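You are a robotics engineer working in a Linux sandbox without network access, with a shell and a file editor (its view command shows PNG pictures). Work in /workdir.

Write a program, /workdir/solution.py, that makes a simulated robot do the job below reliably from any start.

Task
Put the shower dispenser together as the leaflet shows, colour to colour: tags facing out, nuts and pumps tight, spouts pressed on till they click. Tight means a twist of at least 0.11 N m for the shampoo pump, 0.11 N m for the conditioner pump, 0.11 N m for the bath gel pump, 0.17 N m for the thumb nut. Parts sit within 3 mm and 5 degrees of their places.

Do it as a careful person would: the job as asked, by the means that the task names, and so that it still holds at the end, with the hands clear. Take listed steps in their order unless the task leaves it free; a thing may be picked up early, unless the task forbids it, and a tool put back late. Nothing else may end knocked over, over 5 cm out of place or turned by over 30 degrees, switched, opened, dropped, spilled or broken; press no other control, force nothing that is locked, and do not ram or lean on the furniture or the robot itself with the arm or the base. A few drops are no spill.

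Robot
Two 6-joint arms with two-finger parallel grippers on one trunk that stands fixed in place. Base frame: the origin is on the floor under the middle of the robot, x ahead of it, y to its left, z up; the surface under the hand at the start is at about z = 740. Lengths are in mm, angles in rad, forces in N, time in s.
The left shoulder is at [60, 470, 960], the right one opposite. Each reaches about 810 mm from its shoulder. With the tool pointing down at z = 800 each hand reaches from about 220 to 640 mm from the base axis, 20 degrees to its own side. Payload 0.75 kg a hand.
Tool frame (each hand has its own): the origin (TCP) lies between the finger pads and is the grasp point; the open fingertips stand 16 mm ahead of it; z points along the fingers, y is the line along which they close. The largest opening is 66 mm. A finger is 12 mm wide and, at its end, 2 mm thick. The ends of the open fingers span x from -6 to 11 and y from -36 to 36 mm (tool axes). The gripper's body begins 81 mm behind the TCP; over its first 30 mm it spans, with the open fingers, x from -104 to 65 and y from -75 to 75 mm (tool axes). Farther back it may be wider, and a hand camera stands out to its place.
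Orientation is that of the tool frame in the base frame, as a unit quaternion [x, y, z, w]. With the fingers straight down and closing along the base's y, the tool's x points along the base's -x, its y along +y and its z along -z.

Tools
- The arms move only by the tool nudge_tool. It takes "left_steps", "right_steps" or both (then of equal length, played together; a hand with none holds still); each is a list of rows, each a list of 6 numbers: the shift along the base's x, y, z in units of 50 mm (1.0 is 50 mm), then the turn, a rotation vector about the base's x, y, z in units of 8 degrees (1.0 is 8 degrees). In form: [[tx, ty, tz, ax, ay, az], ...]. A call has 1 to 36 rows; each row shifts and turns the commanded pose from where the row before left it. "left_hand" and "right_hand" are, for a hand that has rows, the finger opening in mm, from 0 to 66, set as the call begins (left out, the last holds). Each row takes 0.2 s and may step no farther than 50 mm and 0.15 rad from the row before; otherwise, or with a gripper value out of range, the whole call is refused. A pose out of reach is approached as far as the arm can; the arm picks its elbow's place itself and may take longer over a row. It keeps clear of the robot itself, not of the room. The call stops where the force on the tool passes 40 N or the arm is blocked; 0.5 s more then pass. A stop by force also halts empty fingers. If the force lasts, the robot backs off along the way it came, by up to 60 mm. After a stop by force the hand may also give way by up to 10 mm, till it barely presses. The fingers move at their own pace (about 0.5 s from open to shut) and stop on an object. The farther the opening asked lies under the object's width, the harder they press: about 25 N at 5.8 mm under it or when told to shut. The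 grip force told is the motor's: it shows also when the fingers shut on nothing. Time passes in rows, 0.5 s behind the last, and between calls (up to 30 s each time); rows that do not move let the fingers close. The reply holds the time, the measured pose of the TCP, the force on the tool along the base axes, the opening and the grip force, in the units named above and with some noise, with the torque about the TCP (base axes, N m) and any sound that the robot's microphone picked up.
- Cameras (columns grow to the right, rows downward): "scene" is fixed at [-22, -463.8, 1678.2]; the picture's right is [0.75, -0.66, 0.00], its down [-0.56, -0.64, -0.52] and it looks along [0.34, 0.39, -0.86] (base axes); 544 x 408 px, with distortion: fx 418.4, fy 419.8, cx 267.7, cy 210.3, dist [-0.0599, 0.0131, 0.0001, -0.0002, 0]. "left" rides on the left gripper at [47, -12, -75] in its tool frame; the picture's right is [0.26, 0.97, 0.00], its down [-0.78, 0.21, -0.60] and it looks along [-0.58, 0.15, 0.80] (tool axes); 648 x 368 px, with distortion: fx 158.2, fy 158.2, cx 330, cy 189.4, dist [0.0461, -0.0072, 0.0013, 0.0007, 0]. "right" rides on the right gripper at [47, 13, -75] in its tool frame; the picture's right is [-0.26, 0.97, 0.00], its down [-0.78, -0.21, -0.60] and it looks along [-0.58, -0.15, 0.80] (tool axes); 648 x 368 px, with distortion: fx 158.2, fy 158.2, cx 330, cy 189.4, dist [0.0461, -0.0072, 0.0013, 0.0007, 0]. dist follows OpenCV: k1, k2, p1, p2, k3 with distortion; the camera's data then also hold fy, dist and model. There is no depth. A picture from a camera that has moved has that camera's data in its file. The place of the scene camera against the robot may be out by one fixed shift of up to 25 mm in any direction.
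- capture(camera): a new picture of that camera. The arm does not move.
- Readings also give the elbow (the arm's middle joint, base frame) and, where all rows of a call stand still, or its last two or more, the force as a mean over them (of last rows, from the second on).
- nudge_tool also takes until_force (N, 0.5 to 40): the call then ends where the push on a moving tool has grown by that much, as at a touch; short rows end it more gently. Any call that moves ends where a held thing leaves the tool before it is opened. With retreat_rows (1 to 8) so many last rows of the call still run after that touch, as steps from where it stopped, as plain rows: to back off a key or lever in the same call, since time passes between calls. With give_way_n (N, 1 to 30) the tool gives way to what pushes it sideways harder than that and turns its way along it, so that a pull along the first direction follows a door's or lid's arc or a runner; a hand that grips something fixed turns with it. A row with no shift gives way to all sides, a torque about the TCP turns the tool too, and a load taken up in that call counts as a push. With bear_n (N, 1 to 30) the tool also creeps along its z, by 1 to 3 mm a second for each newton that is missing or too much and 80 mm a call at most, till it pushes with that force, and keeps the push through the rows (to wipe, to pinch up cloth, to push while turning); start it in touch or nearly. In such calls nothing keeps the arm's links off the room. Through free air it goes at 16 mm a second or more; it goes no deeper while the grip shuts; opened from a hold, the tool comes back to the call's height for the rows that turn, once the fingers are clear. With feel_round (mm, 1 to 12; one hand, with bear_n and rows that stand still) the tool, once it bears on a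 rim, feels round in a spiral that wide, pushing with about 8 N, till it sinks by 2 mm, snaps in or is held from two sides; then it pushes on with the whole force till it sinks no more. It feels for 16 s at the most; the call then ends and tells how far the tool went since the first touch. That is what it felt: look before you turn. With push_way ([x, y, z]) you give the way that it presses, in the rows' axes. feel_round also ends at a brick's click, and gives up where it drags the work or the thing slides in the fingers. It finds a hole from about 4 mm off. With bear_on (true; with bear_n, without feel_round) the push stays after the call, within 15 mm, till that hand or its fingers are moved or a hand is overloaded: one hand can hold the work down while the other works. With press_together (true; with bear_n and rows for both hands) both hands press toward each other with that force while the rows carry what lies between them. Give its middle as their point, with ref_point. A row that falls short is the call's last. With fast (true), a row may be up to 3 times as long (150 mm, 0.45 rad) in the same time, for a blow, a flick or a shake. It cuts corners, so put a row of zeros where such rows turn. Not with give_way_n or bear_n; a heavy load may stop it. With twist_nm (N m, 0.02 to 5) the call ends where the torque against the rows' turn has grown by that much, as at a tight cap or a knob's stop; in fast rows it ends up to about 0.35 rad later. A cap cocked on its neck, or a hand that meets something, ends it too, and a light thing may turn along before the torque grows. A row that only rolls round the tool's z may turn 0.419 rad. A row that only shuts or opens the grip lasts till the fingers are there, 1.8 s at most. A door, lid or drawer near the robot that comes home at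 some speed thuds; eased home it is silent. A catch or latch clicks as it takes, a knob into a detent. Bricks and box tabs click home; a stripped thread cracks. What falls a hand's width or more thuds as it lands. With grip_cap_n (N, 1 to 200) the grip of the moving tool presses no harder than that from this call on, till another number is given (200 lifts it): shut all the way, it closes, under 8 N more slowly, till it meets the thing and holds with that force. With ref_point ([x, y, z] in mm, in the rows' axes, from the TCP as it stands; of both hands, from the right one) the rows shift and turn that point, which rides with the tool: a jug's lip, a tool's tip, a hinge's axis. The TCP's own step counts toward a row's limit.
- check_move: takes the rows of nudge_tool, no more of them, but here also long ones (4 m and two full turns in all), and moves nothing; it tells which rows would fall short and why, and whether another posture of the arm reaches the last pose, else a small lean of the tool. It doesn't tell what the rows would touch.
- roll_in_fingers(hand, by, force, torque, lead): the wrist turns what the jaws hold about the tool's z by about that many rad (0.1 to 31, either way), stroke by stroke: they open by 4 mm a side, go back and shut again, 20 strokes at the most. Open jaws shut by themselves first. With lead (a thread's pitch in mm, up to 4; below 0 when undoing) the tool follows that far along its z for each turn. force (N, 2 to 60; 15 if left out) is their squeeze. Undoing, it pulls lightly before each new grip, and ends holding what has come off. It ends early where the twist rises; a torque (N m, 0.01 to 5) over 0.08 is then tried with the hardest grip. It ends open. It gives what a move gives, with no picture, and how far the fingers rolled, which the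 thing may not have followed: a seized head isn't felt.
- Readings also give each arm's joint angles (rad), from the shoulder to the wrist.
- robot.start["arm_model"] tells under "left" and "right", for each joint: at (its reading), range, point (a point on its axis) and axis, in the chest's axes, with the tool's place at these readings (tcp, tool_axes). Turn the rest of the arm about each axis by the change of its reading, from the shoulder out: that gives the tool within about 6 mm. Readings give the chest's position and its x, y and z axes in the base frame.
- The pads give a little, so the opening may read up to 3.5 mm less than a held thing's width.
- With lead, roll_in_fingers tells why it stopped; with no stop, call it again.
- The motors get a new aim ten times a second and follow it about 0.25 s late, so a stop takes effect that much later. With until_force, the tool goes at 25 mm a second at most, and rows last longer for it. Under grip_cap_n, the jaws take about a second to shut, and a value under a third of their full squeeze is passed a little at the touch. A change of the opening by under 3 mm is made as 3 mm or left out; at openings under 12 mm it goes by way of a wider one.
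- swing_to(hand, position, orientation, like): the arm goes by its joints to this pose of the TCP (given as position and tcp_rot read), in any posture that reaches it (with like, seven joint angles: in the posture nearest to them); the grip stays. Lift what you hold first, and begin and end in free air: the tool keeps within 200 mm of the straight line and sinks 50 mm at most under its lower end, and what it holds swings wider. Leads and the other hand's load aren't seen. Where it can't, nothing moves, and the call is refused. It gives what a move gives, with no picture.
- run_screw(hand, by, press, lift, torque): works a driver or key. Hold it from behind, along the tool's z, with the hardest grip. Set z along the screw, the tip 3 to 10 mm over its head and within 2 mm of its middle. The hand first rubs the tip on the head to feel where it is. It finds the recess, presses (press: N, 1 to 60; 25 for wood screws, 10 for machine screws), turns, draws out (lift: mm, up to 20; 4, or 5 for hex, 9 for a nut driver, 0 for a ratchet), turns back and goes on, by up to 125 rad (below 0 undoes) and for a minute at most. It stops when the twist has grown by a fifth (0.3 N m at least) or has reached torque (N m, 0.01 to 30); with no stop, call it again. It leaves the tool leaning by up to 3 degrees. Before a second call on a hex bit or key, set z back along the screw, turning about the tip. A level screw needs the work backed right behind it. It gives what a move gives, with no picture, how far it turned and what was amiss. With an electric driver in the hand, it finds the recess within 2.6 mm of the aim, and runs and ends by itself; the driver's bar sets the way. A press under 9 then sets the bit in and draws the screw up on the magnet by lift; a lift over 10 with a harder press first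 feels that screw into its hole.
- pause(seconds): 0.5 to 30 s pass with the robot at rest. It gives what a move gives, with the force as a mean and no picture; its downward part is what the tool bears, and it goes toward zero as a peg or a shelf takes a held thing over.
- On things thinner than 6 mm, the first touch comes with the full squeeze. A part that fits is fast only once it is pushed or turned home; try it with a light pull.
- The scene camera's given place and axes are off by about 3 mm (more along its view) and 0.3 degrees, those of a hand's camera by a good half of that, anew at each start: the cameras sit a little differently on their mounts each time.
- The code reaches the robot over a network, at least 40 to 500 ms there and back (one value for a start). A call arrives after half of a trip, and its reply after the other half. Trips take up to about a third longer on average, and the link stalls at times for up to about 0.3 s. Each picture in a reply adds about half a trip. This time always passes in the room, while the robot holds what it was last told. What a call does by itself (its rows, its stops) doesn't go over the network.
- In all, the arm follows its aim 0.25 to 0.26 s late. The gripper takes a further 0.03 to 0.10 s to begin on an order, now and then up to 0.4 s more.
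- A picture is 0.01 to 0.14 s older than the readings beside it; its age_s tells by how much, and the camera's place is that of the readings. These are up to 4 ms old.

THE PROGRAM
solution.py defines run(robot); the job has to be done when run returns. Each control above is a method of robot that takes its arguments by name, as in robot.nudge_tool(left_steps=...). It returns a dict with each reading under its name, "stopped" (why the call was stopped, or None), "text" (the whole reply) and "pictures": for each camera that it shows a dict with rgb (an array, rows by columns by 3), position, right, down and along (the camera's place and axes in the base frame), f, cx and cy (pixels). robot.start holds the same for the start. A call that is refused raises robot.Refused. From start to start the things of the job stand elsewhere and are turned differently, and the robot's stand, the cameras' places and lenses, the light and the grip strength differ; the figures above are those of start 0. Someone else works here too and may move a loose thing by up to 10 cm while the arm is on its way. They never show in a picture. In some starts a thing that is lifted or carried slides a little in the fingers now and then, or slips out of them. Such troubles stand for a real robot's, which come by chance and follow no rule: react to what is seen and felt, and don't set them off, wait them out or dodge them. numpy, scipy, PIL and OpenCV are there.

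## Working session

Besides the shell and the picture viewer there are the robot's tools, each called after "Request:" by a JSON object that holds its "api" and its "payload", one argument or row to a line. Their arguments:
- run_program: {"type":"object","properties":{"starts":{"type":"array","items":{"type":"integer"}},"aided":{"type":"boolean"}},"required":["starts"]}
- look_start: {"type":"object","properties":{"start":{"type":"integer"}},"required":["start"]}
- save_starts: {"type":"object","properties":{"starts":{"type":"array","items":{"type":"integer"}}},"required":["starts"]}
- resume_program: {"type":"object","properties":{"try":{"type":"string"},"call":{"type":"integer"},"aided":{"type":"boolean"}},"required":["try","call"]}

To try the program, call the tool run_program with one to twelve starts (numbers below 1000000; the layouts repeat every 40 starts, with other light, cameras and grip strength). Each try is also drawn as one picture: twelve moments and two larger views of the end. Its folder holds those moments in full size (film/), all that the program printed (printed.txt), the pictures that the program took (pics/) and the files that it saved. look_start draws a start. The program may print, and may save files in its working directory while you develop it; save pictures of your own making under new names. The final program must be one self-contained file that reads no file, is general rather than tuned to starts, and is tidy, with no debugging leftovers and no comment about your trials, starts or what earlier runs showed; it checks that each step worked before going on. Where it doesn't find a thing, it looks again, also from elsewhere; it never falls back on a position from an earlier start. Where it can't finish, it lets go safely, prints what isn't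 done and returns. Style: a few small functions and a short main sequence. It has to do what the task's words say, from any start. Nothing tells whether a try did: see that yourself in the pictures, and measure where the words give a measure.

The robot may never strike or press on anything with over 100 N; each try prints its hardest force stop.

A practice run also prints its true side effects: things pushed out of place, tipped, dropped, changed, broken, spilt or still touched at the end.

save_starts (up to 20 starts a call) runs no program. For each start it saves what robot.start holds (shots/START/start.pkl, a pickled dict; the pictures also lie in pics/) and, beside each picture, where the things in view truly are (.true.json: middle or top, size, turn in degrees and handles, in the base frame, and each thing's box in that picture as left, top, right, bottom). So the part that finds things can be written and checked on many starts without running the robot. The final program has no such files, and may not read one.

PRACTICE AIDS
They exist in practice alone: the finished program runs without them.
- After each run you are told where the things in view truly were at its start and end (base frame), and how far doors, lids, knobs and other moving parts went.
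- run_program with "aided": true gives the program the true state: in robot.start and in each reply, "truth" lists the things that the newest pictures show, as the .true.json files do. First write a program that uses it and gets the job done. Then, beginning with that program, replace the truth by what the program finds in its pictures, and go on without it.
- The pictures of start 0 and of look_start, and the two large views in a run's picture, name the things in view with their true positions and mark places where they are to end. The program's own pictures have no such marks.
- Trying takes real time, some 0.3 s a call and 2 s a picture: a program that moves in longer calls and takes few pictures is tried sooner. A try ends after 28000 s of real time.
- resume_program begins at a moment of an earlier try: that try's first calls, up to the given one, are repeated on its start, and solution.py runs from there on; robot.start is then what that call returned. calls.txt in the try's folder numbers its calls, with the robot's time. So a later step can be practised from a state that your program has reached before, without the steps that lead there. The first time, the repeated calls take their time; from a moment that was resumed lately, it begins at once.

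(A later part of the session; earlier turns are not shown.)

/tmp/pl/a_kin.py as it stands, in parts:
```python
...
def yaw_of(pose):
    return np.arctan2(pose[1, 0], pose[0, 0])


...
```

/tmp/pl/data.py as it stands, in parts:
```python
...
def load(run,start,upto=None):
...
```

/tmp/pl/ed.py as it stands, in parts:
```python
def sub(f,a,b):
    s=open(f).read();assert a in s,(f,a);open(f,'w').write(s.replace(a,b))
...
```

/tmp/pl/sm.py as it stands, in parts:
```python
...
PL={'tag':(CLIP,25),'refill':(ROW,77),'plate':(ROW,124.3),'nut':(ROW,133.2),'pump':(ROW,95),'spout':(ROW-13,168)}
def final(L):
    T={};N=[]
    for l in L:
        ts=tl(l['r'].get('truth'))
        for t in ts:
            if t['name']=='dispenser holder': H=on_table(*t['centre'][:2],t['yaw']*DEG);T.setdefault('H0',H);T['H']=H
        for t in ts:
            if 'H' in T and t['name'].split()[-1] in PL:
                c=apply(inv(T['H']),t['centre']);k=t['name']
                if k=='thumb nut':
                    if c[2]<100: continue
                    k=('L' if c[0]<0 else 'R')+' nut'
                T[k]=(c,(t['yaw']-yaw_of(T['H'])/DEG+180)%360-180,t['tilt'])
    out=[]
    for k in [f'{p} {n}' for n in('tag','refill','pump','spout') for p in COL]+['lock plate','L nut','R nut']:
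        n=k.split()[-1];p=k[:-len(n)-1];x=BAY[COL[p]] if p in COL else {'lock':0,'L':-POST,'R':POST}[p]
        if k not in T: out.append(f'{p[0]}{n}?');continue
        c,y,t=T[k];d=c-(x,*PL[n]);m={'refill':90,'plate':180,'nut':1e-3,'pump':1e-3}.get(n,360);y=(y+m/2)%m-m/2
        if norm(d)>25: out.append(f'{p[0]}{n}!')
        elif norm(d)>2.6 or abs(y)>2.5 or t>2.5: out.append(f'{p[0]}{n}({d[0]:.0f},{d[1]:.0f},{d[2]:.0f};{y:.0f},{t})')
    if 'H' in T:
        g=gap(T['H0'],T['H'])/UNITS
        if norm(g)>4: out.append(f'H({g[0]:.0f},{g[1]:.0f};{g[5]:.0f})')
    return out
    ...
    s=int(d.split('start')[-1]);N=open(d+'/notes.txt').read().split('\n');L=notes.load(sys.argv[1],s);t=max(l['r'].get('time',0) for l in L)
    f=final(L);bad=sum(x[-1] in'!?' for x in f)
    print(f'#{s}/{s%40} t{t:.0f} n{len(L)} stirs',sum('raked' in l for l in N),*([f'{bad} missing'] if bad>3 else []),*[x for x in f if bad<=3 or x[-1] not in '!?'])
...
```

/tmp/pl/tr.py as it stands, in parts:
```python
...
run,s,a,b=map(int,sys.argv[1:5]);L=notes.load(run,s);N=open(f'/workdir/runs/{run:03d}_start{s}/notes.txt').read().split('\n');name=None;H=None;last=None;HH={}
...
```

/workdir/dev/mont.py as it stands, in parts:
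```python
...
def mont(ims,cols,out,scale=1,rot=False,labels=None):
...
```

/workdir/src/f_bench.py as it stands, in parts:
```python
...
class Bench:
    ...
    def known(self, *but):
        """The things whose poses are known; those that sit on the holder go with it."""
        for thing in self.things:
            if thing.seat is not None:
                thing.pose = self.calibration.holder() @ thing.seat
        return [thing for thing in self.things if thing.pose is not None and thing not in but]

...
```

```bash
cd /workdir; cut -c1-230 /tmp/plan_all | sort -n; cat src/ed.py; ls runs | tail -12; du -sh runs; df -h /workdir | tail -1
```

```text
0 PuR19>R4 PuR10>R4 PuR14>L3 23 65
1 TaL6>R1 Pl!FAIL(lock 206,250 takes 21 free 21 puts 3) PuR15>L4 Pubbbbbb!FAIL(sham 328,-292 takes 105 free 109 puts 3) 4 38
2 PlL16>L5 5 31
3 4 14
4 NuR7>L2 PuR17>L3 PuR4[12:2.4] SpR6>L1 14 32
5 NuR9>L2 PuR18>L3 20 32
6 TaL5>R1 PuR3[30:2.4] PuR3[30:2.4] 3 13
7 PULL(-20,2,4) 19 14
8 PuR10 PuR14>R4 5 22
9 PULL(-45,0,-2) TaL5>R1 TaL6>R2 Ta!FAIL(bath 403,313 takes 75 free 88 puts 0) Pl!FAIL(lock 322,257 takes 80 free 80 puts 3) NuL4[18:2.4] PuR7[18:2.4] PuR4[24:2.1] Pu!FAIL(sham 619,-274 takes 0 free 0 puts 3) 65 17
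10 NuR10>L2 Pu!FAIL(cond 566,7 takes 0 free 14 puts 3) 4 24
11 PULL(-63,-38,4) PuR20>L3 35 20
12 TaL7>R2 RebbL3 NuR6[36:1.3] PuR3[30:1.8] PuR6[24:2.6] 4 16
13 NuR18>L5[42:1.0] PuR9>L3[30:1.6] PuR5[6:2.4] 3 23
14 PULL(-38,22,3) PuR17>L3 PubR6 Pubbbbbb!FAIL(bath 384,-308 takes 132 free 157 puts 3) SpR11>L2 76 30
15 PULL(-21,12,2) NuR11>L2 PuR8>L3 SpR7>L1 17 37
16 NuR4[36:1.6] PuR6[6:2.6] PuR8[30:1.8] PuR3[42:1.3] SpR7>L2 SpL8>R4 3 20
17 PULL(-21,-12,-2) TaL8>R1 TaL7>R1 NuR3[6:2.1] 21 15
18 PlL18>L5 NuL4[36:2.4] PuL5[36:2.4] SpR7>L1 5 23
19 TaL7>R3 RebL8 NuR7>L2[6:2.6] NuR3[30:2.1] PuL4[30:2.1] PuR4[36:1.3] PuR4[36:1.6] 3 23
20 PuR10>R4 PuR12>R4 5 32
21 PuR15>R3 5 23
22 Pl!FAIL(lock 200,290 takes 15 free 15 puts 3) NuL10 PubR4 SpR8>L3 6 22
23 TaL9>R3 TaL9>R3 PlL16>L5 PuR15>L4 8 25
24 TaL6>R1 PuR11>R4 SpR9>L2 4 27
25 NuR7>L2 NuR4[12:2.4] PuR5[24:2.4] PuR3[36:1.6] PuR4[24:1.8] Sp!FAIL(bath 642,-58 takes 0 free 0 puts 3) 5 26
26 PULL(-22,12,-0) NuL4[42:1.6] PuR5[36:2.1] PuR12>L3 SpR9>L4 21 24
27 RebbL3 NuL6[42:1.0] PuR3[30:1.6] PuR4[6:2.4] 3 14
28 4 12
29 PULL(-7,-22,-2) TaL6>R1 TaL6>R2 TaL8>R4 ReL6>R2 ReL8>R3 Rebbbbbb!FAIL(sham 646,317 takes 244 free 244 puts 3) NuL7[42:0.8] NuR2[6:2.6] PuR4[42:1.0] PuR6[36:1.8] PuR4[18:2.1] 20 24
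30 Pl!FAIL(lock 250,82 takes 54 free 54 puts 3) NuR7[30:1.8] PuR6[30:1.8] PuR3[30:2.4] SpR9>L3 4 20
31 TaL8>R3 TaL6>R1 TaL5>R1 ReL10 NuR7[42:0.5] PuR5[36:1.3] Pu!FAIL(cond 722,-224 takes 0 free 0 puts 3)[30:1.8] PuR3[6:2.6] 36 20
32 NuR5[42:1.0] PuR3[36:1.3] PuR5[30:2.1] 4 13
33 PULL(-24,0,-2) PuR11>L3 SpR6>L1 SpR5>L1 16 30
34 Pl!FAIL(lock 329,200 takes 82 free 82 puts 3) NuR5[42:1.3] PuR11[30:1.8] Pubbbbbb!FAIL(cond 579,-348 takes 7 free 7 puts 3) PuR15>R3 SpR12>R4 27 32
35 TaL11>L6 TaL8>L2 NuR3[24:2.4] PuR4[18:2.4] PuR4[18:2.6] 4 16
36 PlL15>L6 SpR9>L1 4 21
37 PuR4[6:2.6] PuR12>R3[6:2.4] 4 21
38 PuR3[12:2.4] Sp!FAIL(sham 523,5 takes 0 free 0 puts 3) Sp!FAIL(bath 592,-78 takes 0 free 0 puts 3) 11 13
39 PuR9>R3 SpR12>L2 SpaR3 5 34
def sub(f,a,b):
    s=open(f).read();assert a in s,(f,a);open(f,'w').write(s.replace(a,b))
def between(f,a,b,new):
    s=open(f).read();i=s.index(a);j=s.index(b,i+1) if b else len(s);open(f,'w').write(s[:i]+new+s[j:])
036_start84
036_start90
037_start42
038_start42
039_start12
039_start16
039_start42
039_start43
039_start46
039_start48
039_start84
039_start90
2.6G	runs
/dev/vda        252G  4.1G   78G   6% /
```

```bash
cd /workdir/src; cat > /tmp/e.py <<'E'
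from ed import *
sub('sm.py',"""                T[k]=(c,""","""                if n_ in screwed and k==screwed[n_]: T['s'+k]=(t['yaw']-yaw_of(T['H'])/DEG)-T[k.replace('pump','refill')][1] if 'pump' in k else 0
                T[k]=(c,""")
sub('sm.py',"""def final(L):
    T={};N=[]
    for l in L:
""","""def final(L,N=()):
    T={};screwed={};o=int(N[0][1:].split()[0]) if N and 'real' in N[0] else 0
    for l in N:
        if '=====' in l: part=l.split('===== ')[1].split(' real')[0]
        if 'screwed' in l and 'pump' in part: screwed[int(l[1:].split()[0])-o]=part
    for n_,l in enumerate(L):
""")
sub('sm.py',"""        if norm(d)>25:""","""        if 's'+k in T:
            u=(T[k][1]-T[k.replace('pump','refill')][1]-T['s'+k]+180)%360-180
            if abs(u)>1.5: out.append(f'{p[0]}LOOSE{u:.0f}')
        if norm(d)>25:""")
sub('sm.py',"f=final(L)","f=final(L,N)")
E
PYTHONPATH=. python3 /tmp/e.py; export OMP_NUM_THREADS=1 OPENBLAS_NUM_THREADS=1; python3 sm.py 39 | grep '^#'; grep -h screwed ../runs/039*/notes.txt | cut -c1-100 | head -30
```

```text
#12/12 t618 n345 stirs 11 7 missing stag(-0,0,0;-180,0) btag(-0,2,0;0,6) Rnut(-3,-14,-0;0,0)
#16/16 t1683 n894 stirs 15 bpump(1,0,13;-0,5) sspout! cspout! bspout!
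#42/2 t1622 n771 stirs 31 brefill(-1,0,0;-3,0) sspout(2,1,0;9,0) cspout! bspout!
#43/3 t1494 n702 stirs 26 sspout! cspout! bspout!
#46/6 t468 n250 stirs 21 12 missing
#48/8 t1344 n754 stirs 25 brefill(0,-1,0;-3,0) sLOOSE18 sspout(8,3,0;40,0) cspout! bspout!
#84/4 t938 n458 stirs 1 5 missing
#90/10 t1377 n798 stirs 27 sLOOSE5 sspout(3,1,0;9,0) cspout! bspout!
[333 t580 p61] screwed 6.04 TRUE [-0.2 -0.  -0.5] yaw 32 tilt 0
[490 t892 p65] screwed 6.14 TRUE [ 0.5  0.2 -0.5] yaw -88 tilt 0
[566 t1033 p71] screwed 1.99 TRUE [0.4 0.9 0. ] yaw -176 tilt 0
[646 t1199 p75] screwed 1.99 TRUE [0.2 0.1 0. ] yaw -174 tilt 0
[324 t624 p61] screwed 6.08 TRUE [-0.6  1.6 -0.5] yaw -1 tilt 0
[392 t775 p65] screwed 6.08 TRUE [-0.5 -0.6 -0.5] yaw 61 tilt 0
[448 t903 p69] screwed 2.00 TRUE [0.5 0.9 0. ] yaw -171 tilt 0
[505 t1026 p73] screwed 1.98 TRUE [0.  0.1 0. ] yaw -176 tilt 0
[564 t1156 p77] screwed 2.00 TRUE [-0.6  0.3  0. ] yaw 152 tilt 0
[318 t605 p59] screwed 6.00 TRUE [ 0.1 -0.5 -0.5] yaw -64 tilt 0
[381 t755 p63] screwed 6.08 TRUE [-0.8 -0.4 -0.5] yaw -103 tilt 0
[438 t876 p67] screwed 2.00 TRUE [-0.9 -0.3  0. ] yaw -157 tilt 0
[499 t1000 p71] screwed 2.00 TRUE [ 0.2 -0.   0. ] yaw -176 tilt 0
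[560 t1139 p75] screwed 1.98 TRUE [0.2 0.4 0. ] yaw -160 tilt 0
[318 t494 p59] screwed 6.08 TRUE [ 0.2 -0.4 -0.5] yaw -24 tilt 0
[394 t652 p66] screwed 6.13 TRUE [-0.1  1.7 -0.5] yaw 137 tilt 0
[465 t784 p70] screwed 1.98 TRUE [0.2 1.2 0. ] yaw 172 tilt 0
[543 t930 p74] screwed 1.97 TRUE [-1.4  0.2  0. ] yaw 170 tilt 0
[603 t1053 p78] screwed 2.01 TRUE [-1. -1.  0.] yaw -172 tilt 0
[303 t575 p59] screwed 6.10 TRUE [-0.1 -0.2 -0.5] yaw 72 tilt 0
[371 t727 p63] screwed 6.06 TRUE [ 0.9  0.3 -0.5] yaw -18 tilt 0
[447 t912 p67] screwed 2.05 TRUE [-0.1 -0.7  0. ] yaw 166 tilt 0
[330 t498 p59] screwed 6.14 TRUE [-0.9 -0.2 -0.5] yaw -172 tilt 0
[409 t654 p66] screwed 6.11 TRUE [ 0.4 -0.7 -0.5] yaw -68 tilt 0
[474 t764 p70] screwed 2.00 TRUE [ 0.3 -0.   0. ] yaw -180 tilt 0
[537 t876 p74] screwed 1.99 TRUE [ 0.3 -0.9  0. ] yaw -175 tilt 0
[601 t1001 p78] screwed 1.99 TRUE [0.2 0.9 0. ] yaw 168 tilt 0
```

Request:
{"api": "run_program", "payload": {
  "starts": [59,61,64,67,68,72,75,76,77,79],
  "aided": true
}}

```text
start 59: the program ran to its end; ended at 39 s after 18 calls; force stops 0; side effects: none; picture: runs/040_start59/film.png
truly, at the start (base frame, mm): dispenser holder middle [554.0, 25.0, 809.0], turned -85.0 degrees; shampoo refill middle [605.0, 329.0, 809.0], turned -140.0 degrees; shampoo tag middle [354.0, 369.0, 762.0], turned -93.0 degrees; conditioner refill middle [427.0, 146.0, 809.0], turned 73.0 degrees; conditioner tag middle [347.0, 213.0, 762.0], turned -93.0 degrees; bath gel refill middle [447.0, 225.0, 809.0], turned 21.0 degrees; bath gel tag middle [351.0, 291.0, 762.0], turned -93.0 degrees; lock plate middle [251.0, 206.0, 755.0], turned -82.0 degrees; shampoo pump middle [400.0, 51.0, 751.0], turned 134.0 degrees;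 shampoo spout middle [276.0, -118.0, 750.0], turned -82.0 degrees; conditioner pump middle [250.0, -307.0, 751.0], turned 141.0 degrees; conditioner spout middle [372.0, -454.0, 750.0], turned -88.0 degrees; bath gel pump middle [322.0, -61.0, 751.0], turned -95.0 degrees; bath gel spout middle [249.0, -210.0, 750.0], turned 54.0 degrees; thumb nut middle [367.0, -275.0, 746.0], turned 104.0 degrees; thumb nut middle [453.0, 11.0, 746.0], turned 89.0 degrees
truly, at the end (base frame, mm): dispenser holder middle [554.0, 25.0, 809.0], turned -85.0 degrees; shampoo refill middle [605.0, 329.0, 809.0], turned -140.0 degrees; shampoo tag middle [354.0, 369.0, 762.0], turned -93.0 degrees; conditioner refill middle [427.0, 146.0, 809.0], turned 73.0 degrees; conditioner tag middle [347.0, 213.0, 762.0], turned -93.0 degrees; bath gel refill middle [447.0, 225.0, 809.0], turned 21.0 degrees; bath gel tag middle [351.0, 291.0, 762.0], turned -93.0 degrees; lock plate middle [251.0, 206.0, 755.0], turned -82.0 degrees; shampoo pump middle [400.0, 51.0, 751.0], turned 134.0 degrees; shampoo spout middle [276.0, -118.0, 750.0], turned -82.0 degrees; conditioner pump middle [250.0, -307.0, 751.0], turned 141.0 degrees; bath gel pump middle [322.0, -61.0, 751.0], turned -95.0 degrees; bath gel spout middle [249.0, -210.0, 750.0], turned 54.0 degrees; thumb nut middle [367.0, -275.0, 746.0], turned 104.0 degrees; thumb nut middle [453.0, 11.0, 746.0], turned 89.0 degrees; leaflet middle [748.0, 23.0, 873.0], turned -92.0 degrees

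start 61: the program ran to its end; ended at 916 s after 464 calls; force stops 0; side effects: none; picture: runs/040_start61/film.png
truly, at the start (base frame, mm): dispenser holder middle [417.0, -26.0, 809.0], turned -89.0 degrees; shampoo refill middle [591.0, 219.0, 809.0], turned 177.0 degrees; shampoo tag middle [365.0, 380.0, 762.0], turned -88.0 degrees; conditioner refill middle [447.0, 204.0, 809.0], turned 71.0 degrees; conditioner tag middle [370.0, 224.0, 762.0], turned -88.0 degrees; bath gel refill middle [566.0, 59.0, 809.0], turned 153.0 degrees; bath gel tag middle [368.0, 302.0, 762.0], turned -88.0 degrees; lock plate middle [282.0, 269.0, 755.0], turned -92.0 degrees; shampoo pump middle [258.0, -166.0, 751.0], turned 171.0 degrees; shampoo spout middle [297.0, 56.0, 750.0], turned 162.0 degrees; conditioner pump middle [472.0, -341.0, 753.0], turned 70.0 degrees; conditioner spout middle [351.0, -232.0, 750.0], turned -58.0 degrees; bath gel pump middle [537.0, -79.0, 751.0], turned 159.0 degrees; bath gel spout middle [262.0, -326.0, 750.0], turned 131.0 degrees; thumb nut middle [456.0, -497.0, 746.0], turned -67.0 degrees; thumb nut middle [527.0, -314.0, 746.0], turned 172.0 degrees
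truly, at the end (base frame, mm): dispenser holder middle [416.0, -26.0, 809.0], turned -89.0 degrees; shampoo refill middle [419.0, 49.0, 817.0], turned 90.0 degrees; shampoo tag middle [369.0, 47.0, 765.0], turned -89.0 degrees; conditioner refill middle [421.0, -26.0, 817.0], turned 2.0 degrees; conditioner tag middle [370.0, -27.0, 765.0], turned -89.0 degrees; bath gel refill middle [423.0, -101.0, 817.0], turned 91.0 degrees; bath gel tag middle [371.0, -102.0, 765.0], turned -89.0 degrees; lock plate middle [422.0, -26.0, 864.0], turned 92.0 degrees; shampoo pump middle [419.0, 49.0, 835.0], turned 86.0 degrees; shampoo spout middle [297.0, 56.0, 750.0], turned 162.0 degrees; conditioner pump middle [472.0, -341.0, 753.0], turned 70.0 degrees; conditioner spout middle [351.0, -232.0, 750.0], turned -58.0 degrees; bath gel pump middle [537.0, -79.0, 751.0], turned 159.0 degrees; bath gel spout middle [262.0, -326.0, 750.0], turned 131.0 degrees; thumb nut middle [418.0, 102.0, 873.0], turned 175.0 degrees; thumb nut middle [424.0, -154.0, 873.0], turned 130.0 degrees
Stopped: no hand can move the conditioner pump. Not done: conditioner pump, bath gel pump, shampoo spout, conditioner spout, bath gel spout

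start 64: the program ran to its end; ended at 711 s after 452 calls; force stops 0; side effects: none; picture: runs/040_start64/film.png
truly, at the start (base frame, mm): dispenser holder middle [399.0, -62.0, 809.0], turned -90.0 degrees; shampoo refill middle [497.0, 285.0, 809.0], turned -49.0 degrees; shampoo tag middle [396.0, 298.0, 762.0], turned -81.0 degrees; conditioner refill middle [569.0, 204.0, 809.0], turned 99.0 degrees; conditioner tag middle [420.0, 144.0, 762.0], turned -81.0 degrees; bath gel refill middle [573.0, 423.0, 809.0], turned -9.0 degrees; bath gel tag middle [408.0, 221.0, 762.0], turned -81.0 degrees; lock plate middle [279.0, 197.0, 755.0], turned -87.0 degrees; shampoo pump middle [314.0, -236.0, 751.0], turned -110.0 degrees; shampoo spout middle [580.0, -63.0, 750.0], turned 83.0 degrees; conditioner pump middle [474.0, -256.0, 751.0], turned 81.0 degrees; conditioner spout middle [563.0, -532.0, 750.0], turned 25.0 degrees; bath gel pump middle [410.0, -303.0, 754.0], turned 71.0 degrees; bath gel spout middle [573.0, -354.0, 750.0], turned 2.0 degrees; thumb nut middle [334.0, -342.0, 746.0], turned -92.0 degrees; thumb nut middle [305.0, -54.0, 746.0], turned 128.0 degrees
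truly, at the end (base frame, mm): dispenser holder middle [393.0, -65.0, 809.0], turned -93.0 degrees; shampoo refill middle [403.0, 11.0, 817.0], turned -93.0 degrees; shampoo tag middle [352.0, 13.0, 765.0], turned -93.0 degrees; conditioner refill middle [397.0, -64.0, 817.0], turned -3.0 degrees; conditioner tag middle [347.0, -61.0, 765.0], turned -93.0 degrees; bath gel refill middle [393.0, -139.0, 817.0], turned -3.0 degrees; bath gel tag middle [343.0, -136.0, 765.0], turned -94.0 degrees; lock plate middle [399.0, -66.0, 864.0], turned 87.0 degrees; shampoo pump middle [313.0, -235.0, 751.0], turned -110.0 degrees; shampoo spout middle [580.0, -63.0, 750.0], turned 83.0 degrees; conditioner pump middle [474.0, -256.0, 751.0], turned 81.0 degrees; conditioner spout middle [563.0, -532.0, 750.0], turned 25.0 degrees; bath gel pump middle [409.0, -308.0, 754.0], turned 79.0 degrees; bath gel spout middle [573.0, -354.0, 750.0], turned 2.0 degrees; thumb nut middle [405.0, 63.0, 873.0], turned -170.0 degrees; thumb nut middle [559.0, -180.0, 746.0], turned -53.0 degrees
Stopped: the thumb nut does not go in. Not done: thumb nut, shampoo pump, conditioner pump, bath gel pump, shampoo spout, conditioner spout, bath gel spout

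start 67: the program ran to its end; ended at 2687 s after 1629 calls; force stops 0; side effects: none; picture: runs/040_start67/film.png
truly, at the start (base frame, mm): dispenser holder middle [469.0, 51.0, 809.0], turned -13.0 degrees; shampoo refill middle [526.0, 433.0, 809.0], turned -45.0 degrees; shampoo tag middle [431.0, 348.0, 762.0], turned -99.0 degrees; conditioner refill middle [516.0, 215.0, 809.0], turned -65.0 degrees; conditioner tag middle [405.0, 194.0, 762.0], turned -99.0 degrees; bath gel refill middle [262.0, 462.0, 809.0], turned 104.0 degrees; bath gel tag middle [418.0, 271.0, 762.0], turned -99.0 degrees; lock plate middle [270.0, 233.0, 755.0], turned -92.0 degrees; shampoo pump middle [434.0, -307.0, 751.0], turned -172.0 degrees; shampoo spout middle [277.0, -156.0, 750.0], turned -83.0 degrees; conditioner pump middle [446.0, -491.0, 753.0], turned -111.0 degrees; conditioner spout middle [367.0, -445.0, 750.0], turned -136.0 degrees; bath gel pump middle [396.0, -197.0, 751.0], turned 168.0 degrees; bath gel spout middle [252.0, -81.0, 750.0], turned -65.0 degrees; thumb nut middle [581.0, -121.0, 746.0], turned 86.0 degrees; thumb nut middle [370.0, -135.0, 746.0], turned 60.0 degrees
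truly, at the end (base frame, mm): dispenser holder middle [469.0, 52.0, 809.0], turned -13.0 degrees; shampoo refill middle [396.0, 75.0, 817.0], turned -13.0 degrees; shampoo tag middle [384.0, 25.0, 765.0], turned -14.0 degrees; conditioner refill middle [470.0, 56.0, 817.0], turned -13.0 degrees; conditioner tag middle [458.0, 8.0, 765.0], turned -13.0 degrees; bath gel refill middle [543.0, 40.0, 817.0], turned -14.0 degrees; bath gel tag middle [532.0, -11.0, 765.0], turned -14.0 degrees; lock plate middle [469.0, 56.0, 864.0], turned 166.0 degrees; shampoo pump middle [434.0, -307.0, 751.0], turned -172.0 degrees; shampoo spout middle [277.0, -156.0, 750.0], turned -83.0 degrees; conditioner pump middle [446.0, -491.0, 753.0], turned -111.0 degrees; conditioner spout middle [367.0, -445.0, 750.0], turned -136.0 degrees; bath gel pump middle [396.0, -197.0, 751.0], turned 168.0 degrees; bath gel spout middle [252.0, -81.0, 750.0], turned -65.0 degrees; thumb nut middle [595.0, 40.0, 879.0], turned -16.0 degrees; thumb nut middle [370.0, -135.0, 746.0], turned 60.0 degrees
Stopped: the thumb nut does not stay where it is seen. Not done: thumb nut, thumb nut, shampoo pump, conditioner pump, bath gel pump, shampoo spout, conditioner spout, bath gel spout

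start 68: the program ran to its end; ended at 1265 s after 672 calls; force stops 0; side effects: none; picture: runs/040_start68/film.png
truly, at the start (base frame, mm): dispenser holder middle [379.0, -19.0, 809.0], turned -86.0 degrees; shampoo refill middle [577.0, 126.0, 809.0], turned 25.0 degrees; shampoo tag middle [408.0, 341.0, 762.0], turned -105.0 degrees; conditioner refill middle [495.0, 347.0, 809.0], turned 131.0 degrees; conditioner tag middle [367.0, 191.0, 762.0], turned -105.0 degrees; bath gel refill middle [488.0, 187.0, 809.0], turned -147.0 degrees; bath gel tag middle [387.0, 266.0, 762.0], turned -105.0 degrees; lock plate middle [251.0, 152.0, 755.0], turned -82.0 degrees; shampoo pump middle [582.0, -121.0, 751.0], turned -33.0 degrees; shampoo spout middle [316.0, -268.0, 750.0], turned -33.0 degrees; conditioner pump middle [439.0, -469.0, 751.0], turned -107.0 degrees; conditioner spout middle [261.0, -134.0, 750.0], turned -38.0 degrees; bath gel pump middle [547.0, -34.0, 751.0], turned -72.0 degrees; bath gel spout middle [581.0, -252.0, 750.0], turned 159.0 degrees; thumb nut middle [376.0, -315.0, 746.0], turned 33.0 degrees; thumb nut middle [665.0, -253.0, 746.0], turned 116.0 degrees
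truly, at the end (base frame, mm): dispenser holder middle [379.0, -18.0, 809.0], turned -86.0 degrees; shampoo refill middle [378.0, 57.0, 817.0], turned 3.0 degrees; shampoo tag middle [327.0, 53.0, 765.0], turned -86.0 degrees; conditioner refill middle [383.0, -17.0, 817.0], turned 93.0 degrees; conditioner tag middle [333.0, -22.0, 765.0], turned -86.0 degrees; bath gel refill middle [390.0, -93.0, 817.0], turned 93.0 degrees; bath gel tag middle [338.0, -96.0, 765.0], turned -86.0 degrees; lock plate middle [385.0, -18.0, 864.0], turned 94.0 degrees; shampoo pump middle [378.0, 57.0, 835.0], turned 93.0 degrees; shampoo spout middle [365.0, 57.0, 908.0], turned -88.0 degrees; conditioner pump middle [383.0, -17.0, 835.0], turned 86.0 degrees; conditioner spout middle [371.0, -19.0, 908.0], turned -84.0 degrees; bath gel pump middle [390.0, -93.0, 835.0], turned 89.0 degrees; bath gel spout middle [377.0, -93.0, 908.0], turned -87.0 degrees; thumb nut middle [374.0, 110.0, 873.0], turned 138.0 degrees; thumb nut middle [394.0, -146.0, 873.0], turned 85.0 degrees

start 72: the program ran to its end; ended at 758 s after 464 calls; force stops 0; side effects: none; picture: runs/040_start72/film.png
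truly, at the start (base frame, mm): dispenser holder middle [473.0, 10.0, 809.0], turned 166.0 degrees; shampoo refill middle [471.0, 205.0, 809.0], turned -78.0 degrees; shampoo tag middle [398.0, 336.0, 762.0], turned -98.0 degrees; conditioner refill middle [435.0, 450.0, 809.0], turned 153.0 degrees; conditioner tag middle [376.0, 181.0, 762.0], turned -98.0 degrees; bath gel refill middle [607.0, 177.0, 809.0], turned 95.0 degrees; bath gel tag middle [387.0, 259.0, 762.0], turned -98.0 degrees; lock plate middle [268.0, 226.0, 755.0], turned -87.0 degrees; shampoo pump middle [335.0, -373.0, 751.0], turned 35.0 degrees; shampoo spout middle [252.0, -89.0, 750.0], turned -179.0 degrees; conditioner pump middle [286.0, -218.0, 751.0], turned -112.0 degrees; conditioner spout middle [449.0, -544.0, 750.0], turned -141.0 degrees; bath gel pump middle [506.0, -180.0, 751.0], turned -87.0 degrees; bath gel spout middle [612.0, -260.0, 750.0], turned 90.0 degrees; thumb nut middle [686.0, -322.0, 746.0], turned -135.0 degrees; thumb nut middle [277.0, -374.0, 746.0], turned 173.0 degrees
truly, at the end (base frame, mm): dispenser holder middle [469.0, 0.0, 809.0], turned 162.0 degrees; shampoo refill middle [538.0, -27.0, 817.0], turned -108.0 degrees; shampoo tag middle [554.0, 22.0, 765.0], turned 162.0 degrees; conditioner refill middle [468.0, -4.0, 817.0], turned 72.0 degrees; conditioner tag middle [483.0, 45.0, 765.0], turned 162.0 degrees; bath gel refill middle [395.0, 18.0, 817.0], turned 72.0 degrees; bath gel tag middle [411.0, 67.0, 765.0], turned 162.0 degrees; lock plate middle [466.0, -3.0, 864.0], turned 162.0 degrees; shampoo pump middle [335.0, -373.0, 751.0], turned 35.0 degrees; shampoo spout middle [252.0, -89.0, 750.0], turned -179.0 degrees; conditioner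 pump middle [286.0, -218.0, 751.0], turned -112.0 degrees; conditioner spout middle [449.0, -544.0, 750.0], turned -141.0 degrees; bath gel pump middle [506.0, -180.0, 751.0], turned -87.0 degrees; bath gel spout middle [612.0, -260.0, 750.0], turned 90.0 degrees; thumb nut middle [316.0, 104.0, 746.0], turned -91.0 degrees; thumb nut middle [589.0, -44.0, 878.0], turned -42.0 degrees
Stopped: the thumb nut does not go in. Not done: thumb nut, thumb nut, shampoo pump, conditioner pump, bath gel pump, shampoo spout, conditioner spout, bath gel spout

start 75: the program ran to its end; ended at 137 s after 78 calls; force stops 0; side effects: none; picture: runs/040_start75/film.png
truly, at the start (base frame, mm): dispenser holder middle [468.0, -35.0, 809.0], turned 136.0 degrees; shampoo refill middle [468.0, 219.0, 809.0], turned 25.0 degrees; shampoo tag middle [401.0, 311.0, 762.0], turned -93.0 degrees; conditioner refill middle [327.0, 449.0, 809.0], turned 8.0 degrees; conditioner tag middle [394.0, 156.0, 762.0], turned -93.0 degrees; bath gel refill middle [493.0, 339.0, 809.0], turned -97.0 degrees; bath gel tag middle [398.0, 233.0, 762.0], turned -93.0 degrees; lock plate middle [251.0, 205.0, 755.0], turned -82.0 degrees; shampoo pump middle [560.0, -289.0, 755.0], turned -56.0 degrees; shampoo spout middle [411.0, -251.0, 750.0], turned 48.0 degrees; conditioner pump middle [523.0, -425.0, 751.0], turned -135.0 degrees; conditioner spout middle [314.0, -262.0, 750.0], turned 150.0 degrees; bath gel pump middle [570.0, -481.0, 751.0], turned -100.0 degrees; bath gel spout middle [360.0, -491.0, 750.0], turned 90.0 degrees; thumb nut middle [326.0, -369.0, 746.0], turned -43.0 degrees; thumb nut middle [272.0, -56.0, 746.0], turned -153.0 degrees
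truly, at the end (base frame, mm): dispenser holder middle [468.0, -35.0, 809.0], turned 136.0 degrees; shampoo refill middle [468.0, 219.0, 809.0], turned 25.0 degrees; shampoo tag middle [401.0, 311.0, 762.0], turned -93.0 degrees; conditioner refill middle [327.0, 449.0, 809.0], turned 8.0 degrees; conditioner tag middle [394.0, 156.0, 762.0], turned -93.0 degrees; bath gel refill middle [493.0, 339.0, 809.0], turned -97.0 degrees; bath gel tag middle [398.0, 233.0, 762.0], turned -93.0 degrees; lock plate middle [251.0, 205.0, 755.0], turned -82.0 degrees; shampoo pump middle [560.0, -289.0, 755.0], turned -56.0 degrees; shampoo spout middle [411.0, -251.0, 750.0], turned 48.0 degrees; conditioner pump middle [523.0, -425.0, 751.0], turned -135.0 degrees; conditioner spout middle [314.0, -262.0, 750.0], turned 150.0 degrees; bath gel pump middle [570.0, -481.0, 751.0], turned -100.0 degrees; bath gel spout middle [360.0, -491.0, 750.0], turned 90.0 degrees; thumb nut middle [326.0, -369.0, 746.0], turned -43.0 degrees; thumb nut middle [272.0, -56.0, 746.0], turned -153.0 degrees
Stopped: no hand can move the shampoo tag. Not done: shampoo tag, conditioner tag, bath gel tag, shampoo refill, conditioner refill, bath gel refill, lock plate, thumb nut, thumb nut, shampoo pump, conditioner pump, bath gel pump, shampoo spout, conditioner spout, bath gel spout

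start 76: the program ran to its end; ended at 1304 s after 716 calls; force stops 0; side effects: none; picture: runs/040_start76/film.png
truly, at the start (base frame, mm): dispenser holder middle [402.0, -13.0, 809.0], turned -91.0 degrees; shampoo refill middle [547.0, 23.0, 809.0], turned 92.0 degrees; shampoo tag middle [424.0, 360.0, 762.0], turned -96.0 degrees; conditioner refill middle [513.0, 169.0, 809.0], turned 48.0 degrees; conditioner tag middle [409.0, 204.0, 762.0], turned -96.0 degrees; bath gel refill middle [538.0, 278.0, 809.0], turned -78.0 degrees; bath gel tag middle [417.0, 282.0, 762.0], turned -96.0 degrees; lock plate middle [245.0, 230.0, 755.0], turned -92.0 degrees; shampoo pump middle [270.0, -143.0, 751.0], turned 157.0 degrees; shampoo spout middle [573.0, -42.0, 750.0], turned 101.0 degrees; conditioner pump middle [251.0, -288.0, 751.0], turned 147.0 degrees; conditioner spout middle [629.0, -328.0, 750.0], turned 68.0 degrees; bath gel pump middle [313.0, -311.0, 751.0], turned -49.0 degrees; bath gel spout middle [321.0, -386.0, 750.0], turned 98.0 degrees; thumb nut middle [375.0, -499.0, 746.0], turned -94.0 degrees; thumb nut middle [540.0, -191.0, 746.0], turned 47.0 degrees
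truly, at the end (base frame, mm): dispenser holder middle [400.0, -12.0, 809.0], turned -90.0 degrees; shampoo refill middle [405.0, 63.0, 817.0], turned 90.0 degrees; shampoo tag middle [353.0, 62.0, 765.0], turned -90.0 degrees; conditioner refill middle [405.0, -12.0, 817.0], turned -2.0 degrees; conditioner tag middle [353.0, -12.0, 765.0], turned -90.0 degrees; bath gel refill middle [405.0, -87.0, 817.0], turned -92.0 degrees; bath gel tag middle [354.0, -86.0, 765.0], turned -90.0 degrees; lock plate middle [404.0, -12.0, 864.0], turned 90.0 degrees; shampoo pump middle [405.0, 63.0, 835.0], turned 89.0 degrees; shampoo spout middle [392.0, 62.0, 908.0], turned -89.0 degrees; conditioner pump middle [405.0, -12.0, 835.0], turned -88.0 degrees; conditioner spout middle [392.0, -12.0, 908.0], turned -89.0 degrees; bath gel pump middle [405.0, -87.0, 835.0], turned 86.0 degrees; bath gel spout middle [392.0, -86.0, 908.0], turned -92.0 degrees; thumb nut middle [406.0, -140.0, 873.0], turned -36.0 degrees; thumb nut middle [404.0, 116.0, 873.0], turned -37.0 degrees

start 77: the program ran to its end; ended at 221 s after 122 calls; force stops 0; side effects: none; picture: runs/040_start77/film.png
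truly, at the start (base frame, mm): dispenser holder middle [441.0, -33.0, 809.0], turned -93.0 degrees; shampoo refill middle [586.0, -9.0, 809.0], turned -35.0 degrees; shampoo tag middle [518.0, 389.0, 762.0], turned -120.0 degrees; conditioner refill middle [576.0, 124.0, 809.0], turned 40.0 degrees; conditioner tag middle [440.0, 254.0, 762.0], turned -120.0 degrees; bath gel refill middle [651.0, 449.0, 809.0], turned 52.0 degrees; bath gel tag middle [479.0, 322.0, 762.0], turned -120.0 degrees; lock plate middle [305.0, 222.0, 755.0], turned -92.0 degrees; shampoo pump middle [542.0, -452.0, 753.0], turned 173.0 degrees; shampoo spout middle [389.0, -252.0, 750.0], turned -116.0 degrees; conditioner pump middle [606.0, -140.0, 751.0], turned -144.0 degrees; conditioner spout middle [317.0, -33.0, 750.0], turned 170.0 degrees; bath gel pump middle [617.0, -351.0, 751.0], turned 7.0 degrees; bath gel spout middle [443.0, -377.0, 750.0], turned 71.0 degrees; thumb nut middle [336.0, -406.0, 746.0], turned -128.0 degrees; thumb nut middle [317.0, -342.0, 746.0], turned 135.0 degrees
truly, at the end (base frame, mm): dispenser holder middle [441.0, -33.0, 809.0], turned -93.0 degrees; shampoo refill middle [586.0, -9.0, 809.0], turned -35.0 degrees; shampoo tag middle [522.0, 387.0, 762.0], turned -119.0 degrees; conditioner refill middle [576.0, 124.0, 809.0], turned 40.0 degrees; conditioner tag middle [349.0, -30.0, 742.0], turned -81.0 degrees; bath gel refill middle [651.0, 449.0, 809.0], turned 52.0 degrees; bath gel tag middle [392.0, -106.0, 765.0], turned -93.0 degrees; lock plate middle [305.0, 222.0, 755.0], turned -92.0 degrees; shampoo pump middle [542.0, -452.0, 753.0], turned 173.0 degrees; shampoo spout middle [389.0, -252.0, 750.0], turned -116.0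 degrees; conditioner pump middle [606.0, -140.0, 751.0], turned -144.0 degrees; conditioner spout middle [267.0, -97.0, 750.0], turned -177.0 degrees; bath gel pump middle [617.0, -351.0, 751.0], turned 7.0 degrees; bath gel spout middle [443.0, -377.0, 750.0], turned 71.0 degrees; thumb nut middle [336.0, -406.0, 746.0], turned -128.0 degrees; thumb nut middle [317.0, -342.0, 746.0], turned 135.0 degrees
Stopped: no hand can move the conditioner tag. Not done: shampoo tag, conditioner tag, shampoo refill, conditioner refill, bath gel refill, lock plate, thumb nut, thumb nut, shampoo pump, conditioner pump, bath gel pump, shampoo spout, conditioner spout, bath gel spout

start 79: the program ran to its end; ended at 736 s after 421 calls; force stops 0; side effects: none; picture: runs/040_start79/film.png
truly, at the start (base frame, mm): dispenser holder middle [361.0, -29.0, 809.0], turned -90.0 degrees; shampoo refill middle [280.0, 519.0, 809.0], turned -80.0 degrees; shampoo tag middle [348.0, 366.0, 762.0], turned -88.0 degrees; conditioner refill middle [545.0, 66.0, 809.0], turned 177.0 degrees; conditioner tag middle [354.0, 210.0, 762.0], turned -88.0 degrees; bath gel refill middle [473.0, 434.0, 809.0], turned -151.0 degrees; bath gel tag middle [351.0, 288.0, 762.0], turned -88.0 degrees; lock plate middle [269.0, 316.0, 755.0], turned -98.0 degrees; shampoo pump middle [630.0, -273.0, 753.0], turned 117.0 degrees; shampoo spout middle [548.0, -25.0, 750.0], turned 141.0 degrees; conditioner pump middle [400.0, -411.0, 751.0], turned -91.0 degrees; conditioner spout middle [462.0, -203.0, 750.0], turned -57.0 degrees; bath gel pump middle [267.0, -360.0, 751.0], turned -139.0 degrees; bath gel spout middle [255.0, 7.0, 750.0], turned -165.0 degrees;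 thumb nut middle [232.0, -184.0, 746.0], turned -95.0 degrees; thumb nut middle [480.0, -72.0, 746.0], turned -58.0 degrees
truly, at the end (base frame, mm): dispenser holder middle [359.0, -29.0, 809.0], turned -90.0 degrees; shampoo refill middle [364.0, 45.0, 817.0], turned -179.0 degrees; shampoo tag middle [312.0, 45.0, 765.0], turned -90.0 degrees; conditioner refill middle [364.0, -29.0, 817.0], turned 91.0 degrees; conditioner tag middle [313.0, -29.0, 765.0], turned -90.0 degrees; bath gel refill middle [365.0, -104.0, 817.0], turned -90.0 degrees; bath gel tag middle [314.0, -105.0, 765.0], turned -89.0 degrees; lock plate middle [363.0, -29.0, 864.0], turned 90.0 degrees; shampoo pump middle [630.0, -273.0, 753.0], turned 117.0 degrees; shampoo spout middle [548.0, -25.0, 750.0], turned 141.0 degrees; conditioner pump middle [400.0, -411.0, 751.0], turned -91.0 degrees; conditioner spout middle [462.0, -203.0, 750.0], turned -57.0 degrees; bath gel pump middle [267.0, -360.0, 751.0], turned -139.0 degrees; bath gel spout middle [255.0, 7.0, 750.0], turned -165.0 degrees; thumb nut middle [363.0, 99.0, 873.0], turned 113.0 degrees; thumb nut middle [365.0, -157.0, 873.0], turned -118.0 degrees
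Stopped: no hand can move the shampoo pump. Not done: shampoo pump, conditioner pump, bath gel pump, shampoo spout, conditioner spout, bath gel spout
```

```bash
cd /workdir/src; export OMP_NUM_THREADS=1 OPENBLAS_NUM_THREADS=1; python3 sm.py 40; tail -25 ../runs/040_start59/notes.txt | cut -c1-170
```

```text
#59/19 t38 n19 stirs 0 15 missing
     : TypeError: unsupported operand type(s) for +=: 'int' and 'NoneType' File "/workdir/src/f_bench.py", line 173, in calibrate
#61/21 t916 n465 stirs 5 5 missing
     conditioner pump: [451 t886 p71] no hand can move the conditioner pump
     conditioner pump: [453 t890 p71] no hand can move the conditioner pump
     conditioner pump: [455 t895 p71] no hand can move the conditioner pump
     conditioner pump: [457 t899 p71] no hand can move the conditioner pump
     conditioner pump: [459 t903 p71] no hand can move the conditioner pump
     conditioner pump: [461 t907 p71] no hand can move the conditioner pump
     >> Stopped: no hand can move the conditioner pump. Not done: conditioner pump, bath gel pump,
#64/24 t710 n453 stirs 5 7 missing H(-6,-3;-3)
     thumb nut: [383 t610 p70] the thumb nut does not sit right
     thumb nut: [405 t644 p75] the thumb nut does not go in
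     thumb nut: [414 t655 p76] the thumb nut does not go in
     thumb nut: [425 t667 p77] the thumb nut does not go in
     thumb nut: [433 t677 p78] the thumb nut does not go in
     thumb nut: [445 t697 p79] the thumb nut does not go in
     >> Stopped: the thumb nut does not go in. Not done: thumb nut, shampoo pump, conditioner pump
#67/27 t2687 n1630 stirs 3 7 missing Rnut(-3,12,6;0,90)
     thumb nut: [316 t486 p64] the thumb nut does not sit right
     thumb nut: [578 t924 p184] the thumb nut does not stay where it is seen
     thumb nut: [840 t1361 p304] the thumb nut does not stay where it is seen
     thumb nut: [1102 t1798 p424] the thumb nut does not stay where it is seen
     thumb nut: [1364 t2244 p544] the thumb nut does not stay where it is seen
     thumb nut: [1626 t2680 p664] the thumb nut does not stay where it is seen
     >> Stopped: the thumb nut does not stay where it is seen. Not done: thumb nut, thumb nut, sha
#68/28 t1265 n673 stirs 13
#72/32 t758 n465 stirs 17 7 missing Lnut(0,-0,5;-0,0) H(-4,-10;-4)
     thumb nut: [283 t431 p58] the thumb nut does not go in
     thumb nut: [361 t545 p61] the thumb nut is not between the fingers
     thumb nut: [372 t571 p65] the thumb nut does not sit right
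     thumb nut: [416 t631 p83] the holder is not where it was
     thumb nut: [437 t688 p85] the thumb nut does not go in
     thumb nut: [457 t740 p86] the thumb nut does not go in
     >> Stopped: the thumb nut does not go in. Not done: thumb nut, thumb nut, shampoo pump, condi
#75/35 t137 n79 stirs 0 15 missing
     shampoo tag: [55 t102 p25] no hand can move the shampoo tag
     shampoo tag: [59 t107 p26] no hand can move the shampoo tag
     shampoo tag: [63 t113 p27] no hand can move the shampoo tag
     shampoo tag: [67 t119 p28] no hand can move the shampoo tag
     shampoo tag: [71 t125 p29] no hand can move the shampoo tag
     shampoo tag: [75 t130 p30] no hand can move the shampoo tag
     >> Stopped: no hand can move the shampoo tag. Not done: shampoo tag, conditioner tag, bath ge
#76/36 t1304 n717 stirs 6
     conditioner refill: [164 t261 p44]  in row 5 (left hand): the held thing left the tool
#77/37 t221 n123 stirs 1 14 missing
     conditioner tag: [94 t168 p32]  in row 15 (left hand): the held thing left the tool
     conditioner tag: [103 t189 p35] no hand can move the conditioner tag
     conditioner tag: [107 t195 p36] no hand can move the conditioner tag
     conditioner tag: [111 t201 p37] no hand can move the conditioner tag
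     conditioner tag: [115 t206 p38] no hand can move the conditioner tag
     conditioner tag: [119 t212 p39] no hand can move the conditioner tag
     >> Stopped: no hand can move the conditioner tag. Not done: shampoo tag, conditioner tag, sha
#79/39 t735 n422 stirs 6 6 missing
     bath gel refill: [144 t212 p40]  in row 5 (left hand): the held thing left the tool
     shampoo pump: [408 t702 p75] no hand can move the shampoo pump
     shampoo pump: [410 t707 p75] no hand can move the shampoo pump
     shampoo pump: [412 t711 p75] no hand can move the shampoo pump
     shampoo pump: [414 t716 p75] no hand can move the shampoo pump
     shampoo pump: [416 t720 p75] no hand can move the shampoo pump
     shampoo pump: [418 t724 p75] no hand can move the shampoo pump
     >> Stopped: no hand can move the shampoo pump. Not done: shampoo pump, conditioner pump, bath
[11 t25 p4] learn 0.75 283 before [ 0.42 -0.17 -1.08 -0.06 -0.08 -0.06] holder [542.51  15.53 -85.53]
[11 t25 p4] learn 0.90 839 before [ 0.59 -0.06 -0.49  0.15 -0.01  0.01] holder [542.62  15.79 -85.47]
[13 t28 p5] learn 0.84 313 before [-0.1   0.19  0.66 -0.11 -0.04 -0.02] holder [542.66  15.84 -85.46]
[13 t28 p5] learn 0.83 660 before [-0.51 -0.17 -0.18 -0.41 -0.08 -0.16] holder [542.64  15.58 -85.47]
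[15 t30 p6] learn 0.82 302 before [-0.01  0.36  0.66 -0.11 -0.06  0.  ] holder [542.69  15.6  -85.48]
[15 t30 p6] learn 0.88 647 before [-0.17 -0.57 -0.09 -0.03 -0.2  -0.07] holder [542.66  15.7  -85.5 ]
[18 t38 p7] learn 0.77 296 before [ 0.53  0.71 -1.47 -0.01  0.45 -0.02] holder [542.66  15.7  -85.5 ]
[18 t38 p7] holder unseen 0.41 400 967
[18 t38 p7] Traceback (most recent call last):
  File "solution.py", line 5, in run
    try: exp.run(notes.Logged(robot))
         ~~~~~~~^^^^^^^^^^^^^^^^^^^^^
  File "/workdir/src/exp.py", line 13, in run
    else: g_job.run(robot)
          ~~~~~~~~~^^^^^^^
  File "/workdir/src/g_job.py", line 381, in run
    get_bearings(bench)
    ~~~~~~~~~~~~^^^^^^^
  File "/workdir/src/f_bench.py", line 221, in get_bearings
    calibrate(bench, arm, arm is bench.arms[0])
    ~~~~~~~~~^^^^^^^^^^^^^^^^^^^^^^^^^^^^^^^^^^
  File "/workdir/src/f_bench.py", line 173, in calibrate
    good += watch_holder(bench, picture, 13 * (good < 3))
TypeError: unsupported operand type(s) for +=: 'int' and 'NoneType'
```

```bash
cd /workdir/src; export OMP_NUM_THREADS=1 OPENBLAS_NUM_THREADS=1; cat > ck.py <<'E'
# helpers for checkpoints
from g_job import *
import pickle,glob,sys,notes
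def cks(run,s): return sorted(glob.glob(f'/workdir/runs/{int(run):03d}_start{s}/ck_*.pkl'),key=lambda f:int(f.split('_')[-1][:-4]))
def ck(run,s,k=-1): return pickle.load(open(cks(run,s)[k],'rb'))[0]
def named(b,n): return [t for t in b.things if t.name==n][0]
if __name__=='__main__':
    from top import top,mont
    B=[ck(*a.split('_')) for a in sys.argv[1:]]
    mont([top(b.known(),.5) for b in B],2,'/workdir/view/a.png',1,True,sys.argv[1:])
E
python3 ck.py 40_61 40_79 40_75 40_77 40_72 40_67; python3 tr.py 40 64 355 407; python3 tr.py 40 67 285 320
```

```text
[357 p64] locate thumb nut 0.99 72 [1.6 -1.6 -0.3 0. -0.0 0. ] TRUE [0.6 -2.2 -1.4] yaw 128 tilt 0 <0 0 -0 y-78 t0>
[362 p64] grasp 24 23.90 33.20 [-0.4 0.2 0.5 -0.0 -0.1 -0.0] 
[364 p65] in hand thumb nut 0.75 63 [-1.7 -0.2 4.2 0.0 -0.0 -0.0] 
[366 p66] in hand thumb nut 0.47 39 [-0.2 -0.1 -0.1 0.0 -0.0 0.0] <5 -2 44 y89 t0>
[366 p66] hover TRUE [2.2 -3.1 3. ] yaw 129 tilt 0 
[371 p66] sink [-0.4 0.7 1.8 -0.3 0.1 0.3] <2 -4 11 y89 t0>
[373 p66] side play 1.77 <3 -2 11 y89 t1>
[376 p66] placed TRUE [104. -49. -129.5] yaw 4 tilt 21 <0 0 -0 y-78 t0>
[377 p67] seat thumb nut 0.00 0 [-0.0 0.0 0.0 -0. -0. 0. ] TRUE [104. -49. -129.5] yaw 4 tilt 21 
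[379 p68] seat thumb nut 0.29 18 [0.1 0.0 -0.4 -0.0 -0. 0. ] TRUE [104. -49. -129.5] yaw 4 tilt 21 
[381 p69] seat thumb nut 0.35 22 [0.2 0.3 1.0 -0.0 0. -0. ] TRUE [104. -49. -129.5] yaw 4 tilt 21 
[383 p70] seat thumb nut 0.09 6 [0.1 0.2 -0.7 -0.0 0.0 -0. ] TRUE [104. -49. -129.5] yaw 4 tilt 21 
[383 p70] TROUBLE the thumb nut does not sit right 
[389 p72] found thumb nut [0.3 0.7] [359.7 -291.2 740.9 0.0 -0. -0. ] 
[389 p72] chose thumb nut right 1.69 24 [406.7 -187.4 873.5 ] 0.00 
[391 p73] locate thumb nut 0.67 50 [-0.0 0.0 0.4 -0.0 -0.0 -0. ] TRUE [0.7 -0.9 2.6] yaw -125 tilt 21 
[395 p73] grasp 24 25.10 33.50 [2.1 -1.7 -1.1 0.5 0.4 -0.1 ] 
[397 p74] in hand thumb nut 0.31 26 [-1.5 -0. -0.1 0. -0.0 -0.0] 
[399 p75] in hand thumb nut 0.29 24 [-1.9 0.0 -0.1 -0. -0.0 -0.0] <2 -3 48 y59 t26>
[399 p75] hover TRUE [1.2 -0.9 4.8] yaw -121 tilt 26 
[405 p75] sink [0.6 0.8 -5.4 0.2 -0.2 -0.1] <0 -1 7 y68 t6>
[405 p75] TROUBLE the thumb nut does not go in 
[406 p75] chose thumb nut right 0.43 24.40 [407.0 -187.3 873.5 ] 0.00 <0 -1 30 y68 t6>
[285 p58] locate thumb nut 0.94 77 [-2.4 -1.1 -0.4 0.0 -0.0 -0. ] TRUE [0.8 0.1 -0.5] yaw 85 tilt 0 <115 -138 -127 y98 t0>
[292 p58] grasp 24 23.00 32.70 [-2.4 1.3 -1.1 -0.2 0.1 -0.2] <115 -137 -126 y98 t0>
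[294 p59] in hand thumb nut 0.76 53 [-1.4 0.1 -0.1 -0.0 -0.0 0.0] <116 -136 -95 y98 t1>
[296 p60] in hand thumb nut 0.39 27 [0.2 0.0 -0.0 -0.0 -0.0 0.0] <2 2 43 y85 t0>
[296 p60] hover TRUE [-1.4 -2.2 -0.2] yaw 85 tilt 0 
[302 p60] sink [-0.2 1.2 5.3 -0.1 -0.0 0.1] <-1 -1 11 y85 t0>
[304 p60] side play 0.84 <-2 -1 11 y85 t0>
[307 p60] placed TRUE [-2.5 11.7 -0.5] yaw -3 tilt 90 <-3 12 6 y-3 t90>
[308 p61] seat thumb nut 0.13 10 [-0.2 -0.7 -0.5 0.0 -0.0 -0. ] TRUE [-2.5 11.7 -0.5] yaw -3 tilt 90 
[311 p62] seat thumb nut 0.14 8 [-0.6 0.3 -1.9 -0.0 -0.0 0. ] TRUE [-2.5 11.7 -0.5] yaw -3 tilt 90 
[313 p63] seat thumb nut 0.15 10 [0.0 0.0 -0.0 -0. 0.0 -0. ] TRUE [-2.5 11.7 -0.5] yaw -3 tilt 90 
[316 p64] seat thumb nut 0.10 6 [-0.0 0.1 -1.2 -0.0 -0.0 0. ] TRUE [-2.5 11.7 -0.5] yaw -3 tilt 90 
[316 p64] TROUBLE the thumb nut does not sit right 
```

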